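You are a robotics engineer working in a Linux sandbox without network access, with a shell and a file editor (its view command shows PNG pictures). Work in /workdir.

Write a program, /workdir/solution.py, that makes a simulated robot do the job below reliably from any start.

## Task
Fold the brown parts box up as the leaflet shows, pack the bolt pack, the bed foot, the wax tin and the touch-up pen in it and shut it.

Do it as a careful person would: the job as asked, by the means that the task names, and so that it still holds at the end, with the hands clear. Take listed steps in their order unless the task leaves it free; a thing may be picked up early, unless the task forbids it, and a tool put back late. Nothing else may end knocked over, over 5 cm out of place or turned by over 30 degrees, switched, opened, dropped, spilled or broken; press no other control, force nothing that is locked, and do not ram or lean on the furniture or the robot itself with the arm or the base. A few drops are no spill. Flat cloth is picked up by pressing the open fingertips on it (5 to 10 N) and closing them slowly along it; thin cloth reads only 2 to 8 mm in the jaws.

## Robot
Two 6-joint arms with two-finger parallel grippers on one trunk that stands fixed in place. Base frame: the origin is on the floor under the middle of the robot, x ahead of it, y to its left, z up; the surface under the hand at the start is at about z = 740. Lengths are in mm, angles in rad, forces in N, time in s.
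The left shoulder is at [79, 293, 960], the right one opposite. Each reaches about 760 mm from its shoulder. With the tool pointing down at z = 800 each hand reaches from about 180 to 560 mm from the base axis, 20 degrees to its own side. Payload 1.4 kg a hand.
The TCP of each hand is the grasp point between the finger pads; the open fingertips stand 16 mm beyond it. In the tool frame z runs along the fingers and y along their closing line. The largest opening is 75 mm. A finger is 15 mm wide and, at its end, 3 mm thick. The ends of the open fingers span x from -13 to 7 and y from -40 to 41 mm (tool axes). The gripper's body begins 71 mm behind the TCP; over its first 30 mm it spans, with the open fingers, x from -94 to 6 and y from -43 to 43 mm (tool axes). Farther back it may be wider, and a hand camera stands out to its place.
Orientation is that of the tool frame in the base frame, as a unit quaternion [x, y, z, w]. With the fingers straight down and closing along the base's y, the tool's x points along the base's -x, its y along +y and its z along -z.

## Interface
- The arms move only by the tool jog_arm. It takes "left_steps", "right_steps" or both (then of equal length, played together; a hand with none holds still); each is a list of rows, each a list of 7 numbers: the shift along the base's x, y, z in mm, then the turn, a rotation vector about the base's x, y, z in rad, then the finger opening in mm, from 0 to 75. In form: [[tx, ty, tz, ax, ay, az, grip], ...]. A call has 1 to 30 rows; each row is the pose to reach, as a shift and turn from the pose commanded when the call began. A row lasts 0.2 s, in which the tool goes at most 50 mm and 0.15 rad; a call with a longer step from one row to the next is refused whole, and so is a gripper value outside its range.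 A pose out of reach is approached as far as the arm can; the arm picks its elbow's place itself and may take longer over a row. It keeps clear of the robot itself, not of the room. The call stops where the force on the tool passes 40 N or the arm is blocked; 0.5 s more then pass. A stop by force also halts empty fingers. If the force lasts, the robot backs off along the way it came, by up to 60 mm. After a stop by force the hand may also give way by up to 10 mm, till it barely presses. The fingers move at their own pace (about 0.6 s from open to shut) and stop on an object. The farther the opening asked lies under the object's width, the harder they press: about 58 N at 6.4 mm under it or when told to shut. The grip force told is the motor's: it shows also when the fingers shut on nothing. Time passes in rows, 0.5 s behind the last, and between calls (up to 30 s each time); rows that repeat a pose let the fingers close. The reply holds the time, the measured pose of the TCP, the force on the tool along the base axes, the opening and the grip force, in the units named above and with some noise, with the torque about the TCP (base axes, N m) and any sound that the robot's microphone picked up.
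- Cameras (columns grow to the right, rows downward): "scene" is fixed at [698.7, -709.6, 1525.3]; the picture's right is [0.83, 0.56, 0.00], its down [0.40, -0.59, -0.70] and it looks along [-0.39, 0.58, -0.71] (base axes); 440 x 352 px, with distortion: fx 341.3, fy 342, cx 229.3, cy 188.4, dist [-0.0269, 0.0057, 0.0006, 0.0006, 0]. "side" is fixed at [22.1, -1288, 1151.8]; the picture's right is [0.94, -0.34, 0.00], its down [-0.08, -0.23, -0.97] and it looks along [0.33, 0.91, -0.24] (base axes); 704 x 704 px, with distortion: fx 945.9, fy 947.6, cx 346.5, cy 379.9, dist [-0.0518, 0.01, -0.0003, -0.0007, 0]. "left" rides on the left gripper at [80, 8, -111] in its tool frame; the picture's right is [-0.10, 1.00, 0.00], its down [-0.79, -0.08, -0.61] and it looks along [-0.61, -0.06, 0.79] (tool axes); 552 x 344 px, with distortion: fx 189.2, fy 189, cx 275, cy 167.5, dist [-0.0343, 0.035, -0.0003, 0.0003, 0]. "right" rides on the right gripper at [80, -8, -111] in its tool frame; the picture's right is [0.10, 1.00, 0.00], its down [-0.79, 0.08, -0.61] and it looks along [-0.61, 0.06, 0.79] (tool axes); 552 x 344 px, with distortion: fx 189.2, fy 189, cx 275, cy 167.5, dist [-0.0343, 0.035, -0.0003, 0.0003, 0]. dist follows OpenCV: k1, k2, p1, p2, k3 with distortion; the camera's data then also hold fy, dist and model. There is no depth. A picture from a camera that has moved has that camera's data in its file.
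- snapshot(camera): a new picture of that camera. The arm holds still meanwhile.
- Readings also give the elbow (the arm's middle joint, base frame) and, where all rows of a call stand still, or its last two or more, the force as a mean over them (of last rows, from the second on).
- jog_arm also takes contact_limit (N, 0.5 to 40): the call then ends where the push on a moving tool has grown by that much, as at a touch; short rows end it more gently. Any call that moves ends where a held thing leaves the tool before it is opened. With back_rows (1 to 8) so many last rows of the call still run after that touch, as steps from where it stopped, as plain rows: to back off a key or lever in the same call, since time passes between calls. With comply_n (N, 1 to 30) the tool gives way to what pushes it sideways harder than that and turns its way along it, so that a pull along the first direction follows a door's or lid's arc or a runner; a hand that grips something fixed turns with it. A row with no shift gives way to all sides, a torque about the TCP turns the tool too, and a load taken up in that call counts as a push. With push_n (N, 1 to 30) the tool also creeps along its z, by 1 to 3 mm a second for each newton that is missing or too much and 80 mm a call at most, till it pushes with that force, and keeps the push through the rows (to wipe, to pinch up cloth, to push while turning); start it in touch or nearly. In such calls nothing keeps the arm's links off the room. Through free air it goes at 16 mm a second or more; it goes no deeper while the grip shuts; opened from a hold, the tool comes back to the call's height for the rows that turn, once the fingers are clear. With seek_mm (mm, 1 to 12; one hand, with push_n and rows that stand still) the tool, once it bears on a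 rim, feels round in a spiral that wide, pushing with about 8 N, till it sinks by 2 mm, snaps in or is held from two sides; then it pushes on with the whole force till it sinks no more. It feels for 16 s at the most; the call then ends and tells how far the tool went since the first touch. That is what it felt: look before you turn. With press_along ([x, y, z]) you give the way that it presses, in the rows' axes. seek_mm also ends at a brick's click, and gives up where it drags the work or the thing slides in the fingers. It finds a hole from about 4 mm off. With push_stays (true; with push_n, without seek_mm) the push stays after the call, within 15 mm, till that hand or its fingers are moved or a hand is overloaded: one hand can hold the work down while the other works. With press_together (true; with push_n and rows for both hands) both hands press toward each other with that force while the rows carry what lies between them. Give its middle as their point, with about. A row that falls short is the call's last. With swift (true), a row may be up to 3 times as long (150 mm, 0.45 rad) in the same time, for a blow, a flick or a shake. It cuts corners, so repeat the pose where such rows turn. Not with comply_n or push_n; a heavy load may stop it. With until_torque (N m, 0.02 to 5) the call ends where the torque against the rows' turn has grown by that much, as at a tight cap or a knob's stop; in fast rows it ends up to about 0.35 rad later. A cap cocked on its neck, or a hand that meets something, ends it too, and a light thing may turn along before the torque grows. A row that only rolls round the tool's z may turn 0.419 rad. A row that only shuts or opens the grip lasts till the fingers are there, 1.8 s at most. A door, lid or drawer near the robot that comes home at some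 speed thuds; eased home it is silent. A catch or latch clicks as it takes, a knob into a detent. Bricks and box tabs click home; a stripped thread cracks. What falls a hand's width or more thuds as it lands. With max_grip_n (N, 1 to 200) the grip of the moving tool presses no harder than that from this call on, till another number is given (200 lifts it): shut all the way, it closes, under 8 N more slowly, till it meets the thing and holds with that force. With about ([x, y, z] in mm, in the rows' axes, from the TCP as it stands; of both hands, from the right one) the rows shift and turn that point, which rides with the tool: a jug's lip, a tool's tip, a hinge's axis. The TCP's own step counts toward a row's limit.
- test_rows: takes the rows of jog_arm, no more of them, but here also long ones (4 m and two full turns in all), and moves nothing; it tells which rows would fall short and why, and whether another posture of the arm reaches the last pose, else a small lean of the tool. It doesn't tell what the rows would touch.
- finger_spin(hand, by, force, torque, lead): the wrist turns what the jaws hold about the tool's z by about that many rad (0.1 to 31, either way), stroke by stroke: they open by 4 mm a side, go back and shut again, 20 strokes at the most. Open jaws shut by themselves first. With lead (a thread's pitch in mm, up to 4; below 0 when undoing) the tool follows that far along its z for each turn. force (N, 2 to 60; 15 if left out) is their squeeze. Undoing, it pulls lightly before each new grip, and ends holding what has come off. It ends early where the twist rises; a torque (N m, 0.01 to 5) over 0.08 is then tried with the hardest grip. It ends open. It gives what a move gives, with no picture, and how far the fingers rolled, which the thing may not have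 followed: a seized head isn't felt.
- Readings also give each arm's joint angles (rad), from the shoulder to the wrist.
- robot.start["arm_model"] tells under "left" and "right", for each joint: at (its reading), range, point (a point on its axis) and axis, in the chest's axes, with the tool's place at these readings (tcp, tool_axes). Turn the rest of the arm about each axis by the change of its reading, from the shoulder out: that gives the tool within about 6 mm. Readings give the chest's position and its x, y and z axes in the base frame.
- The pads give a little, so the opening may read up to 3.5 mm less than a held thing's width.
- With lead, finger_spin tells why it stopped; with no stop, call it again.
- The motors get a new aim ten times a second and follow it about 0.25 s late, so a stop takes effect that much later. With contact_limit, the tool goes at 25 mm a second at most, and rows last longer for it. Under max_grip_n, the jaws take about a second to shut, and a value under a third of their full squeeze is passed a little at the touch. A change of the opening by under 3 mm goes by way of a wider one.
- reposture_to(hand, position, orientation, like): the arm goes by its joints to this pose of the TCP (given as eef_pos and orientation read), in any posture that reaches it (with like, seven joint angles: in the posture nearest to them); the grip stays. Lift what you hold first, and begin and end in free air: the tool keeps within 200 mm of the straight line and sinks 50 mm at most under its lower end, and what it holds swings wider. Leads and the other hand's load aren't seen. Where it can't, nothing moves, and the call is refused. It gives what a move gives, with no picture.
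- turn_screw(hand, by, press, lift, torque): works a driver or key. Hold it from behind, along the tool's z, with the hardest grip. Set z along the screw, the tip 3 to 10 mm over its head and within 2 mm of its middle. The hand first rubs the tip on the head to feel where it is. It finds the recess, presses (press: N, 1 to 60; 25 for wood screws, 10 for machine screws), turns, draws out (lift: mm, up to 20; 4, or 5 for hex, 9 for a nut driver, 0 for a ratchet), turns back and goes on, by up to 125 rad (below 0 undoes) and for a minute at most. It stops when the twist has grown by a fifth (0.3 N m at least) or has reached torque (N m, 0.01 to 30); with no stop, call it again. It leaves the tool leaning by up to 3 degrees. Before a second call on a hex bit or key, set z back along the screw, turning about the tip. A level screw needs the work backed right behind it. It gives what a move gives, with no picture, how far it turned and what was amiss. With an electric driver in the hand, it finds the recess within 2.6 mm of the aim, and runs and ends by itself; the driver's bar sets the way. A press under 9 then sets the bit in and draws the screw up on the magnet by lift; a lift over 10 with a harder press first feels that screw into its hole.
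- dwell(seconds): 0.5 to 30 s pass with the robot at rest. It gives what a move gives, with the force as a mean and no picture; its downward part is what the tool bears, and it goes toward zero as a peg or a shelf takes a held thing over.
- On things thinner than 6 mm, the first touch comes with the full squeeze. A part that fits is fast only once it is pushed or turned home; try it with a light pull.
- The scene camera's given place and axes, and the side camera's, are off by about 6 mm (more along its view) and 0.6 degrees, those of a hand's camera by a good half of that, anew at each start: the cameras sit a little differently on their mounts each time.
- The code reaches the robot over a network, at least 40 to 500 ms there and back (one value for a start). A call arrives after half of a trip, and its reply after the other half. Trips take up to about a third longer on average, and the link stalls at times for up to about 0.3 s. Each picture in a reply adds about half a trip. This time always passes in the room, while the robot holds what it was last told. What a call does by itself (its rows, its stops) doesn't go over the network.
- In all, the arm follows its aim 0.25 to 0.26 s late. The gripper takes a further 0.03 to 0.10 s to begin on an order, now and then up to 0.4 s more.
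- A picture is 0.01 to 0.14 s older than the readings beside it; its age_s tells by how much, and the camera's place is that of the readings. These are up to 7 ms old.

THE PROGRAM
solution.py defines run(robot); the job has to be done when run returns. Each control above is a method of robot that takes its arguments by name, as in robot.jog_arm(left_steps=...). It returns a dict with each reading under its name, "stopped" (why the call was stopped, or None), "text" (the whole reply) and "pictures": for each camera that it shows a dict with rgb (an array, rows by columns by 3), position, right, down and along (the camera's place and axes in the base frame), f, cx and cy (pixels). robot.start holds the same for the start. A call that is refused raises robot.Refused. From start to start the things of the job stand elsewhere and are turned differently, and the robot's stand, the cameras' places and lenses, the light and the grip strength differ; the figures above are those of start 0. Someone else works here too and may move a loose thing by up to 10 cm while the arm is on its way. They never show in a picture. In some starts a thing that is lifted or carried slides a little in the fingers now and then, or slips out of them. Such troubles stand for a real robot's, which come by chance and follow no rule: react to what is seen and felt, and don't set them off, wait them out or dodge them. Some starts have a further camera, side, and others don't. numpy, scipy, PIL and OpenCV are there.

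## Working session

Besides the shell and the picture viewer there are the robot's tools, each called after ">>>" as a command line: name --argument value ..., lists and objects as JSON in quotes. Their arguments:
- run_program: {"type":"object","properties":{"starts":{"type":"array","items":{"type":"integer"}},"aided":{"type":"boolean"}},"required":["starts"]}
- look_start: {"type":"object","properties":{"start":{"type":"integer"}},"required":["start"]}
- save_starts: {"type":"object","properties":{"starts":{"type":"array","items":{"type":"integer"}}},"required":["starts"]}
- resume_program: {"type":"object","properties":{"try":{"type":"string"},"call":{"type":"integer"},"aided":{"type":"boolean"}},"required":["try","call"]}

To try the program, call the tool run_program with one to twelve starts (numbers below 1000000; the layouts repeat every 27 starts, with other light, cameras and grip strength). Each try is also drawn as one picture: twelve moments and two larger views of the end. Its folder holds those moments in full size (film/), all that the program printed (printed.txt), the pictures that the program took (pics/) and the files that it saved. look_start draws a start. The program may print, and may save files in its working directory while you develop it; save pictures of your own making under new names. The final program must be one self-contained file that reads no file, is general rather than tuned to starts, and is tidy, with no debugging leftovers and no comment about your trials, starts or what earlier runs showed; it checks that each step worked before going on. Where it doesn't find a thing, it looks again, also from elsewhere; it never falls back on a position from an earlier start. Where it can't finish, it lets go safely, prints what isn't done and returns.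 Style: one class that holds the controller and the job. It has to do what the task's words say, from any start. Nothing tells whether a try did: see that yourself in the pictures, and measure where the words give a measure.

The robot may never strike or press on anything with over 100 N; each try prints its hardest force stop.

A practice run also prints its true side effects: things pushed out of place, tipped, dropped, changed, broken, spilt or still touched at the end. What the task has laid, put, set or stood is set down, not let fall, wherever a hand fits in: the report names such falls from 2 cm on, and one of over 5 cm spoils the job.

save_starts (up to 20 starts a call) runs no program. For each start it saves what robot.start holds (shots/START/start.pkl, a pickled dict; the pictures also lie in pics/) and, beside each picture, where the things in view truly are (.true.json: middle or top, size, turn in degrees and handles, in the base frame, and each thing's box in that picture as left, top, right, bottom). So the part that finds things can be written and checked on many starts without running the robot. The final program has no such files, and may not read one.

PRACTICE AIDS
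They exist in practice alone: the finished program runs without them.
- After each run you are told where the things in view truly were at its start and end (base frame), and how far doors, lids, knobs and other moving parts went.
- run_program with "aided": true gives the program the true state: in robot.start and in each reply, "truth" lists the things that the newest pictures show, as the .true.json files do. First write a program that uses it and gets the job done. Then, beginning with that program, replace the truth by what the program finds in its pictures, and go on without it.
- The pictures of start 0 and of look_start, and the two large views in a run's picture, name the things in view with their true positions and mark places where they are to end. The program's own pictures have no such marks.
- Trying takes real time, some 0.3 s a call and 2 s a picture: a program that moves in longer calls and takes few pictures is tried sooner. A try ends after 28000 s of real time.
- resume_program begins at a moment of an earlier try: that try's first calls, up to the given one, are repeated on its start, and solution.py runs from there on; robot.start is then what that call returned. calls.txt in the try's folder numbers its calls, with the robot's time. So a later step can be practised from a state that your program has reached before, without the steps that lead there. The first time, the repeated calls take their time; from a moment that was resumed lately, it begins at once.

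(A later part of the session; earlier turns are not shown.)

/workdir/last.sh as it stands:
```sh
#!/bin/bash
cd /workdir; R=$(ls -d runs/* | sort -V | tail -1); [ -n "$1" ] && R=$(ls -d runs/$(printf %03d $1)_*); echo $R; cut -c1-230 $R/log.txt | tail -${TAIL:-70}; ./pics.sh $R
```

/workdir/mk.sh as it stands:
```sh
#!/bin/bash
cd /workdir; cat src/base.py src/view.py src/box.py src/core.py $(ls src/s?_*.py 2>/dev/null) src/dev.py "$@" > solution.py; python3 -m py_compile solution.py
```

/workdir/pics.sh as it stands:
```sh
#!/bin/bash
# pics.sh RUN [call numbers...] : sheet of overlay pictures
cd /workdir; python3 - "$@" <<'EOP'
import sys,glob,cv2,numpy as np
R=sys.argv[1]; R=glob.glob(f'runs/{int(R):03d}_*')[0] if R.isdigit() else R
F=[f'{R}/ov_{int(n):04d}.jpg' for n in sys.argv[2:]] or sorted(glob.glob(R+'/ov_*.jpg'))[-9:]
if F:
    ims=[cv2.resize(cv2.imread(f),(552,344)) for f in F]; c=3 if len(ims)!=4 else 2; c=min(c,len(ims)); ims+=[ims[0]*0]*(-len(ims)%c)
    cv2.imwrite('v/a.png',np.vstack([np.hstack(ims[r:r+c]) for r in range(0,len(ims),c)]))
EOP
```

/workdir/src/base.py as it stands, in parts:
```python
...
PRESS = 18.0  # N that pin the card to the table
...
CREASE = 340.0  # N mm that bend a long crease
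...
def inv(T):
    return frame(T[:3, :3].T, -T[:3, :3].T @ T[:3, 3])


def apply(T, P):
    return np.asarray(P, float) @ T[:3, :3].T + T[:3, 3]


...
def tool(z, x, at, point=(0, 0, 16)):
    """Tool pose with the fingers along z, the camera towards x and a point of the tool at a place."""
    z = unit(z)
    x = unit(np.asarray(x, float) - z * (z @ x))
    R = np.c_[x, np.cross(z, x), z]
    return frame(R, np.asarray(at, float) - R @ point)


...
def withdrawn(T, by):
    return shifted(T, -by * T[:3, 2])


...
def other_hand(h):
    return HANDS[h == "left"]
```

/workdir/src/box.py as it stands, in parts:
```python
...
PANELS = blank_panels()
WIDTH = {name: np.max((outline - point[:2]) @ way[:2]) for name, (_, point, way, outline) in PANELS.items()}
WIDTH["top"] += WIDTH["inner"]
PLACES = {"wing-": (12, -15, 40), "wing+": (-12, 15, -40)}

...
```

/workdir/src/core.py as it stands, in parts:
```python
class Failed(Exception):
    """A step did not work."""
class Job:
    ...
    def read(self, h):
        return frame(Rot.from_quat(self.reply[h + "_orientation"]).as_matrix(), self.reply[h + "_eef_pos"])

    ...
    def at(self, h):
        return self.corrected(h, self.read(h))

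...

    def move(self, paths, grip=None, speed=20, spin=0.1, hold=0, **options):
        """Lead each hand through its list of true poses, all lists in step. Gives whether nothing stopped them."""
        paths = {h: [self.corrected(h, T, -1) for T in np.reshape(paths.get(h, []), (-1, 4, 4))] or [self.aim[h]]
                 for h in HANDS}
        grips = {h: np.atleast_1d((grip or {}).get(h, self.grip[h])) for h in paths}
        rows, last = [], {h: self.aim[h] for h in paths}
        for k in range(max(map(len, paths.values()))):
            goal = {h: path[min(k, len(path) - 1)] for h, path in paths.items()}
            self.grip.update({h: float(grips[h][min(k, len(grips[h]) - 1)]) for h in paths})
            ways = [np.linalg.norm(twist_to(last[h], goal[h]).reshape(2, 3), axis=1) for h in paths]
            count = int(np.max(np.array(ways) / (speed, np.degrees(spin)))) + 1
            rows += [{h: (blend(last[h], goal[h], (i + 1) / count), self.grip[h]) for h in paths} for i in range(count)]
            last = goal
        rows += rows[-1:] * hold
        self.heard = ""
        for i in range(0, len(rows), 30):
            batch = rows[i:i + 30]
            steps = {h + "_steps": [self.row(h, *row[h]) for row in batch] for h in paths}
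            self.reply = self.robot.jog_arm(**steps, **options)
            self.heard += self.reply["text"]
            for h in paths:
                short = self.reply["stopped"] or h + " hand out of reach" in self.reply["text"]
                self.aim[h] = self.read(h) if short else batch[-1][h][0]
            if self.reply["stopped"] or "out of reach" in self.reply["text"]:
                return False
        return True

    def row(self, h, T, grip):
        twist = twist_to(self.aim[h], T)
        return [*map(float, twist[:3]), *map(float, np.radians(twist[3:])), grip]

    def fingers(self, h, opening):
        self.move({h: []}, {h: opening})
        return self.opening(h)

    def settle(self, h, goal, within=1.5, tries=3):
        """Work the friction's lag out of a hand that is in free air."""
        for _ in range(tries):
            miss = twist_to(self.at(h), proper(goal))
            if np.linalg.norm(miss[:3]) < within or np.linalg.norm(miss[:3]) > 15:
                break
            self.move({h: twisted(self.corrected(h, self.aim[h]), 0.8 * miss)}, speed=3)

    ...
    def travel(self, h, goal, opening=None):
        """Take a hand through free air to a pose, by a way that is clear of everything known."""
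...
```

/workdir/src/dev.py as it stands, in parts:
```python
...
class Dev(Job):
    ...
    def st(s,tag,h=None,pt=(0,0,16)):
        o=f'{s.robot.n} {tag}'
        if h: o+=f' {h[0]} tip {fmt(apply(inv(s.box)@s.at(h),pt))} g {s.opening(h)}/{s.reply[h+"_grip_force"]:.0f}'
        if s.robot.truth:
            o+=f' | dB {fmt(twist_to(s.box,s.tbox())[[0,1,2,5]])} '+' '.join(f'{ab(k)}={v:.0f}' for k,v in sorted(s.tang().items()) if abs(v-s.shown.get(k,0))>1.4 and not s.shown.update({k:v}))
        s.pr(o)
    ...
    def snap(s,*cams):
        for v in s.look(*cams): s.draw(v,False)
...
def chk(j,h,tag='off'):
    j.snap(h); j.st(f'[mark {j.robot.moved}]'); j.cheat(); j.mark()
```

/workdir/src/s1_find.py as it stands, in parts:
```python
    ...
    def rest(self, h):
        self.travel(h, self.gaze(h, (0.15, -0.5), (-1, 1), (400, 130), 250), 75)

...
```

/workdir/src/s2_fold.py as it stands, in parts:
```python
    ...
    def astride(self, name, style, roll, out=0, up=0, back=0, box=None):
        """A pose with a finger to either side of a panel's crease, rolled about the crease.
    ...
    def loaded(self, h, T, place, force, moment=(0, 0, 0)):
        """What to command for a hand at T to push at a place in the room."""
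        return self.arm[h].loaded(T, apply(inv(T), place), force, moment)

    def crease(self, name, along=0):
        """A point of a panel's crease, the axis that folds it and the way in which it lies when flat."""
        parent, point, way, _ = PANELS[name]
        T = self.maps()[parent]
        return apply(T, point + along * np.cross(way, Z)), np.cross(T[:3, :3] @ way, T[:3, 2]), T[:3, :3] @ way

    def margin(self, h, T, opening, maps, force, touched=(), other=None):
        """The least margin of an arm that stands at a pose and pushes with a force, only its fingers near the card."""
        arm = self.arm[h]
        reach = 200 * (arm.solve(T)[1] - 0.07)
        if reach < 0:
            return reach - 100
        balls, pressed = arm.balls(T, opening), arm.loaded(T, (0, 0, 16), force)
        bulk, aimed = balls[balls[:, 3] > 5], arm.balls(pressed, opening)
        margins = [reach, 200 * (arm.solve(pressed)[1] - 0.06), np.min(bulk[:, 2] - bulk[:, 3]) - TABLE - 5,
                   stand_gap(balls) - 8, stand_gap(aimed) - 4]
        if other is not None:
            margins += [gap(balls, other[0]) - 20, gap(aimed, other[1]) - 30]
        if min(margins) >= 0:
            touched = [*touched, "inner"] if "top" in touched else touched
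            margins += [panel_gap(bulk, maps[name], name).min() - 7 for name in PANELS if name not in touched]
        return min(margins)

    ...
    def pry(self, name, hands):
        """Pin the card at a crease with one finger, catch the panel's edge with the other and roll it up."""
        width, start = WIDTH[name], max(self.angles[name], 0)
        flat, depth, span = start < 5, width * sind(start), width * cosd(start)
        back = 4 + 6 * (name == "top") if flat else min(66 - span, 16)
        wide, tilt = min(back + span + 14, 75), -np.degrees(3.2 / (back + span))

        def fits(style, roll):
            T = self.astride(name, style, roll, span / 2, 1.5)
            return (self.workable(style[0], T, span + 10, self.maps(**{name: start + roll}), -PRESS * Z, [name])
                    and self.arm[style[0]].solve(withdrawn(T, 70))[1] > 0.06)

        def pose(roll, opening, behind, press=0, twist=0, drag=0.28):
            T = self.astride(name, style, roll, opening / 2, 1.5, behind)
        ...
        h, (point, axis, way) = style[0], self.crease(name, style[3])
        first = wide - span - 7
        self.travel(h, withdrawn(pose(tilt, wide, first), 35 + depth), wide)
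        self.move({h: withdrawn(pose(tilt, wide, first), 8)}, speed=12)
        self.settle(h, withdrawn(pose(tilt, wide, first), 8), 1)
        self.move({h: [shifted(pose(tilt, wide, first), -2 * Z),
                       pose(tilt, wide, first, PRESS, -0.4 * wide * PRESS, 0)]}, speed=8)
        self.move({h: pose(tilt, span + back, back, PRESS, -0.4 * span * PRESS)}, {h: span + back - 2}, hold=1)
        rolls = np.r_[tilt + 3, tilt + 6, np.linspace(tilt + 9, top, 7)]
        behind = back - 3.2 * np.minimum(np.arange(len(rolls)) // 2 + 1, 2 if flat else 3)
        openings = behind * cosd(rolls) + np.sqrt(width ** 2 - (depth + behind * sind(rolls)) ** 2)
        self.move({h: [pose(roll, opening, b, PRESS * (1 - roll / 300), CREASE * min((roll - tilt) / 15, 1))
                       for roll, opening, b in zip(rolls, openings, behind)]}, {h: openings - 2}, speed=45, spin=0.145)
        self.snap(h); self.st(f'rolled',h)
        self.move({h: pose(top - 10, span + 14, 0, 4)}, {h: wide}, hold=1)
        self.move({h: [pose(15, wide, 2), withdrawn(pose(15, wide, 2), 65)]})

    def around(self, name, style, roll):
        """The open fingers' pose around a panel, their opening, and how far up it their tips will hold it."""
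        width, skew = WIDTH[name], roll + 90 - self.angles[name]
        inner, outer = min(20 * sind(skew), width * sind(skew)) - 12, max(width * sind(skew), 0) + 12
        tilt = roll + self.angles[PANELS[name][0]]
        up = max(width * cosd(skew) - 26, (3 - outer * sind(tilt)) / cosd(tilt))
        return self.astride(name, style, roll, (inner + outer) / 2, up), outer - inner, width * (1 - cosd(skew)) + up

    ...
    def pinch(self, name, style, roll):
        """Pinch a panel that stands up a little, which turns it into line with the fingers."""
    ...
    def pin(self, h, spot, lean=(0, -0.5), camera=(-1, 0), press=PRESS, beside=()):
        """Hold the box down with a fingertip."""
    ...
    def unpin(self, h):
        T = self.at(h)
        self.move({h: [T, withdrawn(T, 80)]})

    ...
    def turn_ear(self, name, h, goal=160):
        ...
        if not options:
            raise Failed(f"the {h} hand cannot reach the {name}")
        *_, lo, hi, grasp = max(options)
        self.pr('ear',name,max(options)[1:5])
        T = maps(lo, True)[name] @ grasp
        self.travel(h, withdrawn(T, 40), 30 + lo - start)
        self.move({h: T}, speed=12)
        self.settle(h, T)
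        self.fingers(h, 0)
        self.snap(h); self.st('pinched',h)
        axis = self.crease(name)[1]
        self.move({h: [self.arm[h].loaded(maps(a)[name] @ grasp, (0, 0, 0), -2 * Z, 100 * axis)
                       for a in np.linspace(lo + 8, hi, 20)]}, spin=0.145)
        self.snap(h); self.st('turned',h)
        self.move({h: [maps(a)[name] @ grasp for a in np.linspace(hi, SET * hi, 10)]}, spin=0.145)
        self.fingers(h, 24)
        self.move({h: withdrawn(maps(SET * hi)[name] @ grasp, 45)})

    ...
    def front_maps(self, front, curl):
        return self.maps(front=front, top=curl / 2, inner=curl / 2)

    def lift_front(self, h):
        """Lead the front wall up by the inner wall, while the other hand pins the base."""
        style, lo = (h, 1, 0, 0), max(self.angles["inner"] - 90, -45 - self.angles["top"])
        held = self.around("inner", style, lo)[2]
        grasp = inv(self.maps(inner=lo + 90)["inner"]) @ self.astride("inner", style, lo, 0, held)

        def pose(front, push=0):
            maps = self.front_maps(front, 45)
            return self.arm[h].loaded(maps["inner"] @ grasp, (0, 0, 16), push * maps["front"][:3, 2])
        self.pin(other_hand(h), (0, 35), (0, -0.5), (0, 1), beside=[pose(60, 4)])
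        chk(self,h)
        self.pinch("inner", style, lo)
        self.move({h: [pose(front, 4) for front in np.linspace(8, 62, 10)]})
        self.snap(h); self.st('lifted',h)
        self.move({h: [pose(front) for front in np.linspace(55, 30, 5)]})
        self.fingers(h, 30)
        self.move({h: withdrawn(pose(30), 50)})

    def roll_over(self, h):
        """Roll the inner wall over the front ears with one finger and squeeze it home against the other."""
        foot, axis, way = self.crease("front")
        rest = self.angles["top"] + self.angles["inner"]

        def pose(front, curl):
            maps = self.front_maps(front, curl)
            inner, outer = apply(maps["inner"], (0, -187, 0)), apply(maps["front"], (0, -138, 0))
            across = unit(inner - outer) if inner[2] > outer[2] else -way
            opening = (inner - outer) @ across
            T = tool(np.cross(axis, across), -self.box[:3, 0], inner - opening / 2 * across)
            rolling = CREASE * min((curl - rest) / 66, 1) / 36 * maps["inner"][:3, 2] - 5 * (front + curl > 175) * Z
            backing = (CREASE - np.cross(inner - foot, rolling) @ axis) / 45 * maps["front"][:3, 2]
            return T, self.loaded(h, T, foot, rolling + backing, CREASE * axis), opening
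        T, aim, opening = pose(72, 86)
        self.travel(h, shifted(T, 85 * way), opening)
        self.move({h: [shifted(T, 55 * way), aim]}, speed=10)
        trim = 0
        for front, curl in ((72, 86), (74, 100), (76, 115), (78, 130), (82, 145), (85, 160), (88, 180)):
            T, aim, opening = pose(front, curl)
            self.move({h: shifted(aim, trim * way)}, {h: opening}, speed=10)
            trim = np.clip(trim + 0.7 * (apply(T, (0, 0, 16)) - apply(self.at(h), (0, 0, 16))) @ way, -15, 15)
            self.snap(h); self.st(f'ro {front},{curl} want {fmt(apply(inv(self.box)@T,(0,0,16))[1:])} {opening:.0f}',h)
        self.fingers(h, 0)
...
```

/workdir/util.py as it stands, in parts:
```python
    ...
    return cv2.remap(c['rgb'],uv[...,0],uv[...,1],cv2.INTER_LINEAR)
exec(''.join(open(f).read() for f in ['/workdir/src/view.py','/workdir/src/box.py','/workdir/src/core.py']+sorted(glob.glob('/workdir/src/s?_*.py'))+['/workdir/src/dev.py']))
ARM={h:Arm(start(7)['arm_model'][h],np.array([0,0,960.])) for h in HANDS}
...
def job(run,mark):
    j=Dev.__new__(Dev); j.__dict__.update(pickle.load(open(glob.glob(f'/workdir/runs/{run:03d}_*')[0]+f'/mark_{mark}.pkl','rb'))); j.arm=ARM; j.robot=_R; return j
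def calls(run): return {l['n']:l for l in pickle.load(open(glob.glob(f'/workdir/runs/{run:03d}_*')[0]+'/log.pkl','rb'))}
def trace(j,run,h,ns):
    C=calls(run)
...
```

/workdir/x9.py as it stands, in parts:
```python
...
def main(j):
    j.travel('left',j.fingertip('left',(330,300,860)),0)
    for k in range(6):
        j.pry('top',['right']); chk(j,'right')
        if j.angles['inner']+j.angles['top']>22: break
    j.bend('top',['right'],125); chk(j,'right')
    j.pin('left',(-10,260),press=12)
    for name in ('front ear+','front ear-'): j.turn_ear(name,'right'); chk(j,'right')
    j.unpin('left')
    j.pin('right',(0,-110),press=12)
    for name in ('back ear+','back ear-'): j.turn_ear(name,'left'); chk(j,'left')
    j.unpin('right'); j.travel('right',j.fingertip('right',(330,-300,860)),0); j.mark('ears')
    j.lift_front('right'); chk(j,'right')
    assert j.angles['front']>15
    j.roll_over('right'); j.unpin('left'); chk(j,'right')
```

```bash
cd /workdir && python3 -c "
from util import *
j=job(43,343)
trace(j,43,'left',range(345,361)); trace(j,43,'right',range(353,361)); C=calls(43); print(C[356]['r']['text'][-900:]); print(np.array(C[356]['kw']['right_steps'])[8:16])" | cut -c1-250; ./pics.sh 43 283 306 340 355 357 361
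```

```text
345 10 last 56,-10,-55 -11,17,6 tip -19,293,60 z 0.02,-0.41,-0.91 x -0.93,0.33,-0.17 F -3,-1,0 gap 82 wing+
346 4 last 0,-32,-56 0,0,0 tip -17,264,8 z 0.03,-0.41,-0.91 x -0.93,0.33,-0.17 F 0,0,1 gap 30 lid
347 3 last 6,-3,3 -2,2,0 tip -14,259,10 z 0.00,-0.44,-0.90 x -0.94,0.32,-0.16 F -2,0,0 gap 30 wing+
348 2 last 3,1,2 0,0,0 tip -11,259,12 z -0.01,-0.45,-0.89 x -0.94,0.32,-0.15 F -3,-1,2 gap 30 wing+
349 1 last 1,1,0 0,0,0 tip -10,260,12 z 0.00,-0.45,-0.89 x -0.94,0.31,-0.15 F -2,-1,0 gap 31 wing+
350 6 last -13,12,-35 6,-2,-1 tip -14,261,1 z 0.03,-0.42,-0.91 x -0.93,0.32,-0.18 F 3,1,14 gap 23 lid
351 24 last 0,0,0 0,0,0 tip -14,261,1 z 0.03,-0.42,-0.91 x -0.93,0.32,-0.18 F 1,1,14 gap 23 lid
352 4 last 0,0,0 0,0,0 tip -14,261,1 z 0.03,-0.42,-0.91 x -0.93,0.32,-0.18 F 1,1,15 gap 24 lid
353 1 last 0,0,0 0,0,0 tip -14,261,1 z 0.03,-0.42,-0.91 x -0.93,0.32,-0.18 F 1,1,14 gap 24 lid
354 1 last 0,0,0 0,0,0 tip -14,261,1 z 0.03,-0.42,-0.91 x -0.93,0.32,-0.18 F 2,2,14 gap 24 lid
356 21 last 0,0,0 0,0,0 tip 22,282,6 z 0.16,-0.34,-0.93 x -0.90,0.33,-0.28 F 1,0,0 gap 26 wing+
358 22 last 0,0,0 0,0,0 tip 21,282,6 z 0.15,-0.35,-0.93 x -0.90,0.33,-0.27 F 0,0,0 gap 27 wing+
359 1 last 0,0,0 0,0,0 tip 21,282,6 z 0.15,-0.35,-0.93 x -0.90,0.33,-0.27 F 1,0,0 gap 27 wing+
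360 3 last 0,0,0 0,0,0 tip 21,281,6 z 0.15,-0.35,-0.93 x -0.90,0.33,-0.27 F 2,0,0 gap 27 wing+
353 1 last 0,-1,-1 0,0,0 tip 97,-121,27 z -0.20,0.34,-0.92 x -0.05,-0.94,-0.34 F 1,-1,1 gap 11 front ear+
354 1 last 0,0,0 0,0,0 tip 97,-121,27 z -0.21,0.34,-0.92 x -0.05,-0.94,-0.34 F -4,-1,0 gap 4 front ear+
356 21 last -30,59,-3 -25,-1,-149 tip 6,-96,36 z -0.03,0.21,-0.98 x -0.74,-0.66,-0.12 F -1,2,0 gap 59 side+
358 22 last 55,2,-6 -5,-11,-36 tip 57,-99,34 z 0.19,-0.01,-0.98 x -0.97,-0.12,-0.19 F 2,5,5 gap 31 front ear+
359 1 last 0,0,0 0,0,0 tip 80,-110,31 z 0.28,-0.05,-0.96 x -0.96,-0.02,-0.27 F -1,0,1 gap 18 side+
360 3 last -12,-2,44 0,0,0 tip 71,-114,68 z 0.27,-0.05,-0.96 x -0.96,-0.01,-0.27 F 4,1,0 gap 55 side+
04, -0.09, -0.04]
left_opening: 0.1
left_grip_force: 0.1
left_joint angles: [-0.07, 0.635, 0.0, 1.923, 0.443, 1.21, -0.483]
left_elbow: [238.9, 312.3, 1171.6]
right_eef_pos: [404.4, -101.4, 791.1]
right_orientation: [-0.376, 0.92, 0.111, 0.021]
right_wrist_force: [-1.0, 2.4, 0.5]
right_wrist_torque: [0.56, -0.22, 0.74]
right_opening: 3.7
right_grip_force: 53.5
right_joint angles: [0.464, 0.759, 0.0, 1.541, 0.78, 1.353, -0.305]
right_elbow: [238.8, -209.5, 1148.8]
left joints allow a turn about the tool's z of: [1.571, -2.618]
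right joints allow a turn about the tool's z of: [2.269, -1.92]
chest position: [-0.2, 0.1, 959.9]
chest axes: [[1.0, 0.0, 0.0001], [0.0, 1.0, 0.0], [-0.0001, 0.0, 1.0]]
stops so far: 10, the hardest at 40 N
stopped in row 13 (left hand): the force on the tool passed its limit at 40 N (the readings are from after the stop); the commanded pose is now the measured one
[[-38.5   11.94  -1.57  -0.19  -0.09  -1.04   0.  ]
 [-40.78  15.65  -1.39  -0.21  -0.09  -1.17   0.  ]
 [-42.54  19.64  -1.26  -0.23  -0.08  -1.3    0.  ]
 [-43.75  23.84  -1.19  -0.25  -0.08  -1.43   0.  ]
 [-44.39  28.19  -1.19  -0.28  -0.08  -1.56   0.  ]
 [-44.45  32.6   -1.25  -0.3   -0.07  -1.69   0.  ]
 [-43.93  37.01  -1.37  -0.32  -0.06  -1.82   0.  ]
 [-42.84  41.33  -1.56  -0.34  -0.06  -1.95   0.  ]]
```

View /workdir/v/a.png

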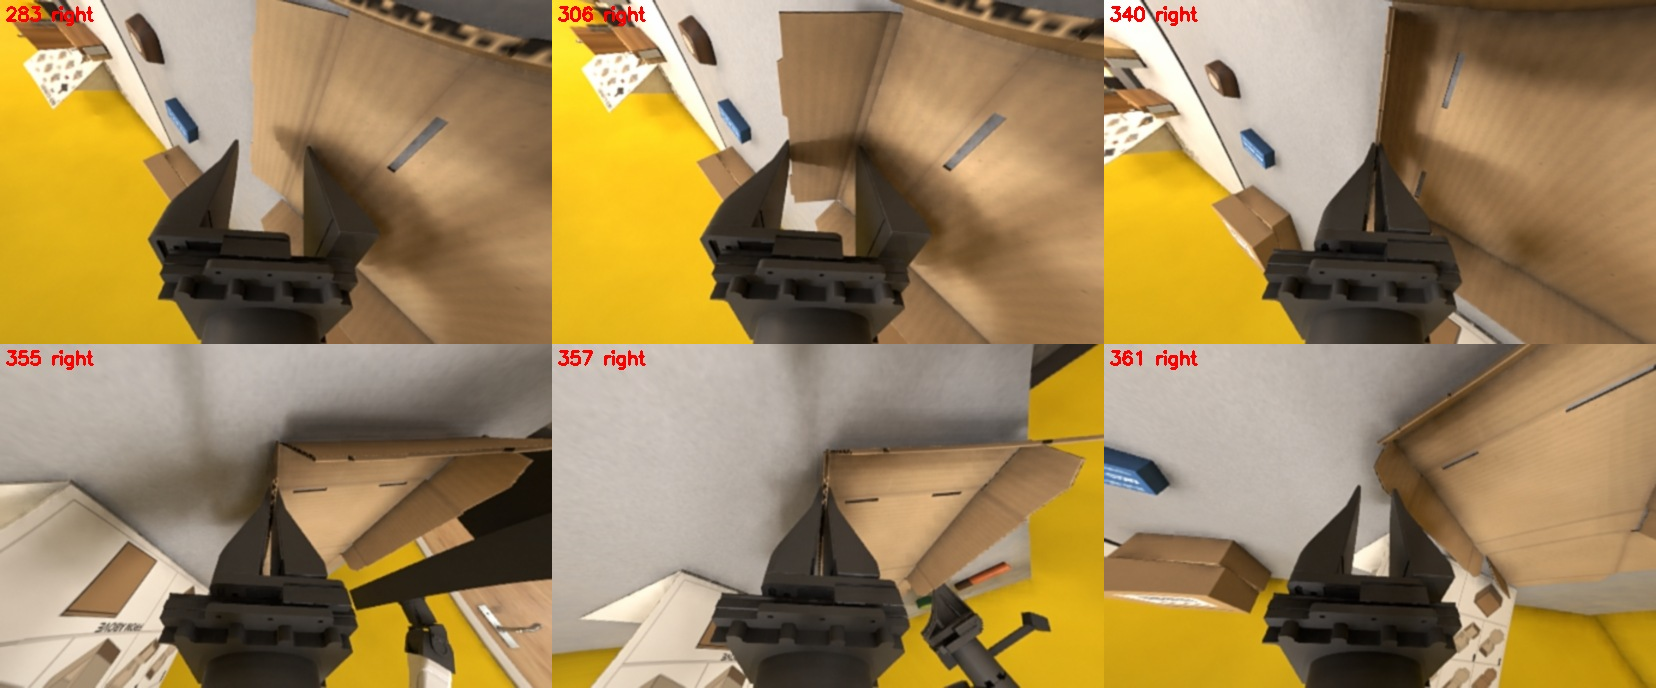

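```bash
cd /workdir
grep -h -o "stopped in row.*" runs/0[23]*/log.txt | sed 's/row [0-9]*//; s/left\|right//' | cut -c1-100 | sort | uniq -c
python3 - <<'EOF'
s=open('/workdir/src/s2_fold.py').read()
s=s.replace('''        back = 4 + 6 * (name == "top") if flat else min(66 - span, 16)
''','''        steps = 2 if flat else min(int((70.5 - span) / 3.2), 6)
        back = 3.2 * steps + (1 if flat and name == "top" else -2.4)
''')
a=s.index("        rolls = np.r_[tilt + 3"); b=s.index("        self.snap(h); self.st(f'rolled'")
s=s[:a]+'''        rolls = np.r_[tilt + 3, tilt + 6, np.linspace(tilt + 9, top, 7)] if flat else np.linspace(tilt, top, 7)[1:]
        behind = back - 3.2 * np.minimum(np.arange(len(rolls)) // (1 + flat) + 1, steps)
        self.move({h: [pose(roll, span + b, b, PRESS * (1 - roll / 200), CREASE * min((roll - tilt) / 15, 1))
                       for roll, b in zip(rolls, behind)]}, {h: span + behind - 2}, speed=45, spin=0.145, rows=not flat)
'''+s[b:]
s=s.replace('''        return self.maps(front=front, top=curl / 2, inner=curl / 2)''','''        top = min(0.9 * curl, 100)
        return self.maps(front=front, top=top, inner=curl - top)''')
a=s.index("    def lift_front"); b=s.index("    def roll_over")
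s=s[:a]+'''    def lift_front(self, h):
        """Crease the wall's top and lead the front wall up by it, while the other hand pins the base."""
        style, axis = (h, 1, 0, 0), self.crease("front")[1]
        held = self.around("top", style, -40)[2]
        grasp = inv(self.maps(top=50)["top"]) @ self.astride("top", style, -40, 0, held)

        def pose(front, curl, push=0, twist=0):
            maps = self.front_maps(front, curl)
            ridge = apply(maps["front"], PANELS["top"][1])
            return self.loaded(h, maps["inner"] @ grasp, ridge, push * maps["front"][:3, 2], twist * axis)
        self.pin(other_hand(h), (0, 35), (0, -0.5), (0, 1), beside=[pose(0, 112, -4, CREASE), pose(58, 45, 6)])
        chk(self,h)
        self.pinch("top", style, -40)
        self.move({h: [pose(0, curl, -4, CREASE) for curl in np.linspace(60, 112, 8)]})
        self.snap(h); self.st('curled',h)
        self.move({h: [pose(0, 100), pose(0, 80)] + [pose(58 * s, 60 - 15 * s, 6) for s in np.linspace(0.1, 1, 10)]})
        self.snap(h); self.st('lifted',h)
        self.move({h: [pose(front, 50) for front in np.linspace(52, 28, 5)]})
        self.fingers(h, 30)
        self.move({h: withdrawn(pose(28, 50), 50)})

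'''+s[b:]
open('/workdir/src/s2_fold.py','w').write(s)
s=open('/workdir/src/core.py').read()
s=s.replace("spin=0.1, hold=0, **options):","spin=0.1, hold=0, rows=False, **options):").replace('''        rows, last = [], {h: self.aim[h] for h in paths}
''','''        if rows:
            speed, spin, options["swift"] = 140, 0.44, True
        rows, last = [], {h: self.aim[h] for h in paths}
''').replace('''            if self.reply["stopped"] or "out of reach"''','''            if self.reply["stopped"] and "left the tool" not in self.reply["text"]:
                raise Failed("a hand met something")
            if self.reply["stopped"] or "out of reach"''')
open('/workdir/src/core.py','w').write(s)
EOF
sed -i "s/^    j.bend('top'.*//; s/>22: break/>14: break/; s/(0,-110)/(0,-122)/" x9.py; ./mk.sh x9.py
```

```text
      7 stopped in  ( hand): the arm was blocked (hand on something outside); the commanded pose is now the 
      6 stopped in  ( hand): the force on the tool passed its limit at 40 N (the readings are from after the
      2 stopped in  ( hand): the held thing left the tool; the commanded pose is now the measured one']
```

>>> resume_program --try "036_start0" --call 263 --aided true

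```text
start 0: the program ran to its end; ended at 655 s after 148 calls; force stops 0; side effects: parts box inner is still touched; picture: runs/044_start0/film.png
truly, at the start (base frame, mm): brown parts box middle [466.0, -21.0, 741.0], turned 3.0 degrees; bolt pack middle [540.0, -431.0, 751.0], turned -109.0 degrees; brown parts box inside top [466.0, -19.0, 743.0], turned 3.0 degrees; bed foot middle [419.0, -475.0, 751.0], turned 164.0 degrees; wax tin middle [484.0, 426.0, 750.0], turned 46.0 degrees; touch-up pen middle [347.0, 391.0, 749.0], turned 100.0 degrees; brown parts box left front ear middle [354.0, -148.0, 741.0], turned to -0.0 degrees (shut 90.0, open 0.0); brown parts box left lid wing middle [348.0, 217.0, 741.0], turned to 0.0 degrees (shut 90.0, open 0.0); brown parts box left back ear middle [344.0, 96.0, 741.0], turned to 0.0 degrees (shut 90.0, open 0.0); brown parts box lid middle [456.0, 219.0, 741.0], turned to 0.0 degrees (shut 90.0, open 0.0); brown parts box wall top middle [473.0, -172.0, 741.0], turned to -0.0 degrees (shut 90.0, open 0.0); brown parts box inner wall middle [474.0, -200.0, 741.0], turned to 0.0 degrees (shut 90.0, open 0.0); brown parts box front wall middle [471.0, -143.0, 741.0], turned to -0.0 degrees (shut 90.0, open 0.0); brown parts box back wall middle [461.0, 102.0, 741.0], turned to -0.0 degrees (shut 90.0, open 0.0); brown parts box left side middle [349.0, -26.0, 741.0], turned to 0.0 degrees (shut 90.0, open 0.0); brown parts box lid flap middle [451.0, 331.0, 741.0], turned to 0.0 degrees (shut 90.0, open 0.0)
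truly, at the end (base frame, mm): brown parts box middle [399.0, -19.0, 741.0], turned 0.0 degrees; bolt pack middle [540.0, -431.0, 751.0], turned -109.0 degrees; brown parts box inside top [399.0, -18.0, 743.0], turned 0.0 degrees; bed foot middle [419.0, -475.0, 751.0], turned 164.0 degrees; wax tin middle [484.0, 426.0, 750.0], turned 46.0 degrees; touch-up pen middle [347.0, 391.0, 749.0], turned 100.0 degrees; brown parts box inner wall middle [399.0, -116.0, 816.0], turned to 43.4 degrees (shut 90.0, open 0.0); brown parts box left back ear middle [327.0, 79.0, 774.0], turned to 78.7 degrees (shut 90.0, open 0.0); brown parts box wall top middle [399.0, -132.0, 794.0], turned to 13.4 degrees (shut 90.0, open 0.0); brown parts box front wall middle [399.0, -124.0, 766.0], turned to 72.3 degrees (shut 90.0, open 0.0); brown parts box back wall middle [398.0, 103.0, 741.0], turned to -0.0 degrees (shut 90.0, open 0.0); brown parts box left front ear middle [328.0, -116.0, 774.0], turned to 83.5 degrees (shut 90.0, open 0.0); brown parts box right front ear middle [470.0, -116.0, 775.0], turned to 83.2 degrees (shut 90.0, open 0.0); brown parts box right back ear middle [471.0, 81.0, 774.0], turned to 76.5 degrees (shut 90.0, open 0.0); brown parts box left side middle [300.0, -20.0, 766.0], turned to 73.5 degrees (shut 90.0, open 0.0); brown parts box lid middle [398.0, 220.0, 741.0], turned to -0.0 degrees (shut 90.0, open 0.0)
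truly, parts that move: brown parts box left front ear turns from 90 (shut) to 0 (open) degrees: -0 at the start, -1.3 to 149.6 on the way, 83.5 at the end; brown parts box left lid wing turns from 90 (shut) to 0 (open) degrees: 0 at the start, 0 to 1 on the way, 0.9 at the end; brown parts box left back ear turns from 90 (shut) to 0 (open) degrees: 0 at the start, -1.1 to 152.3 on the way, 78.7 at the end; brown parts box lid turns from 90 (shut) to 0 (open) degrees: 0 at the start, -0.1 to 0.1 on the way, -0 at the end; brown parts box wall top turns from 90 (shut) to 0 (open) degrees: -0 at the start, -0.1 to 27.2 on the way, 13.4 at the end; brown parts box inner wall turns from 90 (shut) to 0 (open) degrees: 0 at the start, -1.6 to 79.3 on the way, 43.4 at the end; brown parts box front wall turns from 90 (shut) to 0 (open) degrees: -0 at the start, -0.2 to 96.5 on the way, 72.3 at the end; brown parts box back wall turns from 90 (shut) to 0 (open) degrees: -0 at the start, -0.2 to 0.3 on the way, -0 at the end
```

```bash
cd /workdir && ./last.sh | grep -v -e "^ear" -e turned -e "^pry"
```

```text
runs/044_start0
273 rolled r tip 2,-164,17 g 54.6/5 | dB 0,2,0,0 inner=15 s+=71 s-=77 top=23
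276 [mark 275] | dB 0,2,0,0 inner=-2 top=5
283 rolled r tip 0,-166,17 g 53.3/4 | dB 0,0,0,0 inner=14 top=27
286 [mark 285] | dB -1,1,0,0 inner=-1 top=7
295 rolled r tip -2,-158,21 g 50.4/2 | dB 0,5,0,0 inner=28 top=27
298 [mark 297] | dB 0,5,0,0 inner=8 top=8 w+=90
stance left 14 z 0.0,-0.4,-0.9 cam -0.9,0.3,-0.2
308 pinched r tip 96,-121,24 g 2.3/58 | dB 0,0,0,0 s+=77
314 [mark 313] | dB -5,0,-1,-1 fe+=75 s+=72
320 pinched r tip -97,-121,27 g 2.0/58 | dB 2,0,1,0 
326 [mark 325] | dB 2,0,0,0 fe-=78 s-=78
stance right 13 z 0.2,0.4,-0.9 cam -1.0,0.0,-0.2
337 pinched l tip 97,121,27 g 1.9/58 | dB 0,0,0,0 s+=78
343 [mark 342] | dB 0,0,0,0 be+=77 s+=72
351 pinched l tip -96,121,27 g 2.1/58 | dB 0,0,0,0 be-=4
357 [mark 356] | dB 0,0,-1,0 be-=79 s-=78
== ears MARK 359 t=588
stance left 11 z 0.2,-0.6,-0.8 cam -0.6,0.6,-0.6
366 [mark 365] | dB 8,-9,0,0 
373 pinched r tip -2,-184,43 g 1.9/58 | dB 0,0,0,0 front=6 inner=20 top=20
375 curled r tip 0,-137,53 g 1.9/58 | dB 0,0,0,0 front=3 inner=79 top=27
377 lifted r tip 1,-96,104 g 1.8/58 | dB 0,0,0,0 front=75 fe+=83 fe-=85 inner=21 s+=69 s-=75 top=9
381 [mark 380] | dB 0,0,0,0 front=32 fe+=75 fe-=78 inner=36 top=12
385 ro 72,86 want -94,54 43 r tip -1,-88,52 g 43.8/0 | dB 0,0,0,0 front=90 fe+=112 fe-=102 inner=57 top=19
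387 ro 74,100 want -90,49 41 r tip -1,-85,54 g 40.8/1 | dB 0,0,0,0 front=95 fe+=119 fe-=109 s+=71
389 ro 76,115 want -89,44 39 r tip -1,-88,57 g 38.9/2 | dB 0,0,0,0 
391 ro 78,130 want -89,38 36 r tip 0,-86,59 g 35.5/1 | dB 0,0,0,0 fe+=121 fe-=111 inner=60 s+=73 s-=77
393 ro 82,145 want -89,29 30 r tip 1,-85,58 g 31.1/2 | dB 0,0,0,0 top=21
395 ro 85,160 want -90,23 23 r tip 1,-81,58 g 23.5/2 | dB 0,0,0,0 fe+=123 inner=61 s+=75
397 ro 88,180 want -94,19 11 r tip 2,-84,58 g 11.7/6 | dB 0,0,0,0 fe-=117 inner=60 top=23
400 rock 0 r tip -1,-86,55 g 0.0/44 | dB 0,0,0,0 fe+=118 inner=54 top=25
402 rock -5 r tip -1,-85,55 g 0.0/45 | dB 0,0,0,0 
404 rock 5 r tip -1,-88,54 g 0.0/44 | dB 0,0,0,0 
406 rock 0 r tip 0,-85,54 g 0.0/44 | dB 0,0,0,0 
411 [mark 410] | dB -3,6,0,0 front=72 fe+=83 fe-=84 inner=43 s-=74 top=13
```

```bash
cd /workdir
python3 - <<'EOF'
s=open('/workdir/src/box.py').read()
s=s.replace('WIDTH["top"] += WIDTH["inner"]\n','')
open('/workdir/src/box.py','w').write(s)
s=open('/workdir/src/s2_fold.py').read()
s=s.replace(''' + (1 if flat and name == "top" else -2.4)''',' - 2.4').replace('''            touched = [*touched, "inner"] if "top" in touched else touched
''','').replace("top = min(0.9 * curl, 100)","top = min(0.78 * curl, 100)")
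a=s.index("    def lift_front"); b=s.index("    def roll_over")
s=s[:a]+'''    def lift_front(self, h):
        """Lead the front wall up by the inner wall, while the other hand pins the base."""
        style = (h, 1, 0, 0)
        held = self.around("inner", style, -45)[2]
        grasp = inv(self.maps(inner=45)["inner"]) @ self.astride("inner", style, -45, 0, held)

        def pose(front, push=0):
            maps = self.maps(front=front, top=0, inner=max(45 - front, 20))
            return self.arm[h].loaded(maps["inner"] @ grasp, (0, 0, 16), push * maps["front"][:3, 2])
        self.pin(other_hand(h), (0, 35), beside=[pose(62, 4)])
        chk(self,h)
        self.pinch("inner", style, -45)
        self.move({h: [pose(front, 4) for front in np.linspace(8, 62, 10)]})
        self.snap(h); self.st('lifted',h)
        self.move({h: [pose(front) for front in np.linspace(55, 30, 5)]})
        self.fingers(h, 30)
        self.move({h: withdrawn(pose(30), 50)})
        self.unpin(other_hand(h))

    def crease_top(self, h):
        """Pinch the inner wall together with the wall's top and bend both over the front wall."""
        axis = self.crease("front")[1]

        def pose(front, top, load=0):
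            maps = self.maps(front=front, top=top)
            T = maps["top"] @ tool(Y, -X, (0, -148.5, 1.5))
            return self.arm[h].loaded(T, (0, 0, 16), -8 * load * Z, load * CREASE * axis)
        front = self.angles["front"]
        top = max(self.angles["top"] + self.angles["inner"], 45 - front)
        self.travel(h, withdrawn(pose(front, top), 75), 24)
        self.move({h: pose(front, top)}, speed=12)
        self.settle(h, pose(front, top))
        self.fingers(h, 0)
        self.snap(h); self.st('deep',h)
        self.move({h: [pose(22, angle, min((angle - top) / 20, 1)) for angle in np.linspace(top + 10, 112, 12)]})
        self.snap(h); self.st('curled',h)
        self.move({h: [pose(front, angle) for angle in np.linspace(100, 62, 6)]})
        self.fingers(h, 36)
        self.move({h: withdrawn(pose(front, 62), 75)})

'''+s[b:]
s=s.replace('''        T, aim, opening = pose(72, 86)
''','''        self.pin(other_hand(h), (0, 35), beside=[pose(88, 180)[1]])
        chk(self,h)
        foot, axis, way = self.crease("front")
        T, aim, opening = pose(72, 86)
''').replace('''        self.fingers(h, 0)
        for lean''','''            if self.at(h)[2, 3] > T[2, 3] + 22:
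                raise Failed("the inner wall did not go down")
        self.fingers(h, 0)
        for lean''')
open('/workdir/src/s2_fold.py','w').write(s)
EOF
cat > x9.py <<'EOF'
RESUME=(39,341)
def main(j):
    j.lift_front('right'); j.rest('left'); chk(j,'right')
    j.crease_top('right'); j.rest('right'); chk(j,'right')
    assert j.angles['front']>15 and j.angles['top']>35
    j.roll_over('right'); j.unpin('left'); chk(j,'right')
EOF
./mk.sh x9.py
```

```text
(no output)
```

>>> resume_program --try "039_start0" --call 341 --aided true

```text
start 0: the program ran to its end; ended at 645 s after 53 calls; force stops 0; side effects: parts box is still touched; parts box front is still touched; parts box roll is still touched; parts box inner is still touched; picture: runs/045_start0/film.png
truly, at the start (base frame, mm): brown parts box middle [466.0, -21.0, 741.0], turned 3.0 degrees; bolt pack middle [540.0, -431.0, 751.0], turned -109.0 degrees; brown parts box inside top [466.0, -19.0, 743.0], turned 3.0 degrees; bed foot middle [419.0, -475.0, 751.0], turned 164.0 degrees; wax tin middle [484.0, 426.0, 750.0], turned 46.0 degrees; touch-up pen middle [347.0, 391.0, 749.0], turned 100.0 degrees; brown parts box left front ear middle [354.0, -148.0, 741.0], turned to -0.0 degrees (shut 90.0, open 0.0); brown parts box left lid wing middle [348.0, 217.0, 741.0], turned to 0.0 degrees (shut 90.0, open 0.0); brown parts box left back ear middle [344.0, 96.0, 741.0], turned to 0.0 degrees (shut 90.0, open 0.0); brown parts box lid middle [456.0, 219.0, 741.0], turned to 0.0 degrees (shut 90.0, open 0.0); brown parts box wall top middle [473.0, -172.0, 741.0], turned to -0.0 degrees (shut 90.0, open 0.0); brown parts box inner wall middle [474.0, -200.0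, 741.0], turned to 0.0 degrees (shut 90.0, open 0.0); brown parts box front wall middle [471.0, -143.0, 741.0], turned to -0.0 degrees (shut 90.0, open 0.0); brown parts box back wall middle [461.0, 102.0, 741.0], turned to -0.0 degrees (shut 90.0, open 0.0); brown parts box left side middle [349.0, -26.0, 741.0], turned to 0.0 degrees (shut 90.0, open 0.0); brown parts box lid flap middle [451.0, 331.0, 741.0], turned to 0.0 degrees (shut 90.0, open 0.0)
truly, at the end (base frame, mm): brown parts box middle [398.0, -21.0, 741.0], turned 0.0 degrees; bolt pack middle [540.0, -431.0, 751.0], turned -109.0 degrees; brown parts box inside top [398.0, -19.0, 743.0], turned 0.0 degrees; bed foot middle [419.0, -475.0, 751.0], turned 164.0 degrees; wax tin middle [484.0, 426.0, 750.0], turned 46.0 degrees; touch-up pen middle [347.0, 391.0, 749.0], turned 100.0 degrees; brown parts box wall top middle [397.0, -112.0, 794.0], turned to 54.7 degrees (shut 90.0, open 0.0); brown parts box inner wall middle [398.0, -85.0, 795.0], turned to 35.5 degrees (shut 90.0, open 0.0); brown parts box front wall middle [397.0, -117.0, 767.0], turned to 92.6 degrees (shut 90.0, open 0.0); brown parts box back wall middle [398.0, 101.0, 741.0], turned to 0.1 degrees (shut 90.0, open 0.0); brown parts box left back ear middle [331.0, 78.0, 770.0], turned to 78.7 degrees (shut 90.0, open 0.0); brown parts box left front ear middle [327.0, -98.0, 769.0], turned to 124.3 degrees (shut 90.0, open 0.0); brown parts box right front ear middle [472.0, -94.0, 769.0], turned to 135.3 degrees (shut 90.0, open 0.0); brown parts box right back ear middle [465.0, 79.0, 770.0], turned to 76.7 degrees (shut 90.0, open 0.0); brown parts box left side middle [303.0, -21.0, 767.0], turned to 83.8 degrees (shut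 90.0, open 0.0); brown parts box right side middle [492.0, -21.0, 767.0], turned to 83.3 degrees (shut 90.0, open 0.0)
truly, parts that move: brown parts box left front ear turns from 90 (shut) to 0 (open) degrees: -0 at the start, -0 to 125.2 on the way, 124.3 at the end; brown parts box left lid wing turns from 90 (shut) to 0 (open) degrees: 0 at the start, 0 to 0.9 on the way, 0.8 at the end; brown parts box left back ear turns from 90 (shut) to 0 (open) degrees: 0 at the start, 0 to 78.9 on the way, 78.7 at the end; brown parts box lid turns from 90 (shut) to 0 (open) degrees: 0 at the start, 0 to 0.1 on the way, -0 at the end; brown parts box wall top turns from 90 (shut) to 0 (open) degrees: -0 at the start, -0 to 79.8 on the way, 54.7 at the end; brown parts box inner wall turns from 90 (shut) to 0 (open) degrees: 0 at the start, 0 to 36.9 on the way, 35.5 at the end; brown parts box front wall turns from 90 (shut) to 0 (open) degrees: -0 at the start, -0 to 93.1 on the way, 92.6 at the end; brown parts box back wall turns from 90 (shut) to 0 (open) degrees: -0 at the start, -0 to 0.1 on the way, 0.1 at the end
```

```bash
cd /workdir && ./last.sh
```

```text
runs/045_start0
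stance left 13 z 0.0,-0.3,-1.0 cam -0.9,0.3,-0.1
348 [mark 347] | dB 0,0,0,0 be+=77 be-=79 fe+=77 fe-=77 inner=22 s+=72 s-=78
355 pinched r tip 0,-179,29 g 1.9/57 | dB 0,0,0,0 inner=37 top=6
357 lifted r tip -1,-126,90 g 2.1/58 | dB -1,-1,0,-1 front=63 fe+=79 fe-=81 inner=17 s-=76 top=1
363 [mark 362] | dB -2,-1,0,0 front=29 fe+=77 fe-=78 inner=20 w+=89
368 deep r tip -1,-141,27 g 3.0/58 | dB 0,0,1,0 inner=15 top=8
370 curled r tip 0,-139,32 g 3.4/58 | dB 0,-1,1,0 front=33 inner=24 top=80
375 [mark 374] | dB -1,1,0,0 front=26 inner=18 top=42
stance left 13 z 0.2,-0.4,-0.9 cam -0.9,0.3,-0.3
382 [mark 381] | dB 2,-2,0,0 
386 ro 72,86 want -94,54 43 r tip -1,-91,54 g 43.2/2 | dB 0,0,0,0 front=72 fe+=103 fe-=95 inner=32 s+=71 top=59
388 ro 74,100 want -91,50 41 r tip -1,-80,52 g 41.9/4 | dB 0,0,0,0 front=87 fe+=124 fe-=115 s+=76 s-=79 top=56
390 ro 76,115 want -89,45 39 r tip 0,-80,50 g 39.4/3 | dB 0,0,0,0 front=93 fe+=135 fe-=125 s+=82 s-=83
392 ro 78,130 want -89,38 36 r tip 0,-80,53 g 36.9/2 | dB 0,0,0,0 inner=33
394 ro 82,145 want -89,29 30 r tip 1,-80,53 g 32.1/8 | dB 0,0,0,0 inner=36
Traceback (most recent call last):
  File "solution.py", line 1197, in run
    try: main(j)
  File "solution.py", line 1207, in main
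    j.roll_over('right'); j.unpin('left'); chk(j,'right')
  File "solution.py", line 1104, in roll_over
    raise Failed("the inner wall did not go down")
<run_path>.Failed: the inner wall did not go down
```

```bash
cd /workdir && ./pics.sh 45 368 370 375 386 388 394; python3 -c "
from util import *
trace(job(45,362),45,'right',range(364,372)); trace(job(45,381),45,'right',range(383,394))"
```

```text
364 2 last -2,11,-15 1,0,0 tip 0,-191,86 z 0.00,0.65,-0.76 x -1.00,-0.01,-0.01 F 1,-1,2 gap 55 inner
365 7 last 0,50,-57 0,0,0 tip 0,-141,28 z 0.00,0.66,-0.75 x -1.00,-0.01,-0.01 F 1,0,0 gap 5 inner
366 1 last 0,0,-1 0,0,0 tip -1,-141,27 z 0.00,0.66,-0.75 x -1.00,0.00,0.00 F 1,0,1 gap 7 inner
367 1 last 0,0,0 0,0,0 tip -1,-141,27 z 0.00,0.66,-0.75 x -1.00,0.00,0.00 F -1,-1,1 gap -4 inner
369 24 last -1,29,-33 -82,0,-3 tip 0,-139,32 z 0.00,-0.67,-0.74 x -1.00,0.00,0.00 F -3,-2,13 gap 4 front ear+
371 12 last 0,-17,39 41,1,3 tip -1,-141,27 z 0.00,-0.02,-1.00 x -1.00,0.00,0.00 F 1,1,1 gap 16 inner
383 11 last 37,36,-154 15,31,-33 tip -2,-177,55 z 0.00,0.63,-0.77 x -1.00,-0.02,-0.01 F 1,0,1 gap 31 inner
384 11 last -4,98,1 2,0,1 tip -1,-92,54 z 0.00,0.65,-0.76 x -1.00,-0.01,0.00 F 6,-4,1 gap -11 inner
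385 1 last 0,0,0 0,0,0 tip -1,-91,54 z 0.00,0.65,-0.76 x -1.00,-0.01,0.00 F 3,-4,1 gap -11 inner
387 3 last 0,0,-11 -16,0,0 tip -1,-80,52 z 0.00,0.48,-0.88 x -1.00,-0.01,0.00 F 4,-1,5 gap 6 inner
389 4 last -8,-28,-26 -22,2,0 tip 0,-80,50 z 0.01,0.25,-0.97 x -1.00,-0.01,-0.01 F -4,1,13 gap 21 inner
391 2 last 1,-3,-7 -9,0,0 tip 0,-80,53 z 0.00,0.11,-0.99 x -1.00,-0.01,0.00 F -3,2,17 gap 27 front ear+
393 1 last 1,1,-4 0,0,0 tip 1,-80,53 z 0.00,0.10,-0.99 x -1.00,-0.01,0.00 F -1,2,21 gap 27 front ear+
```

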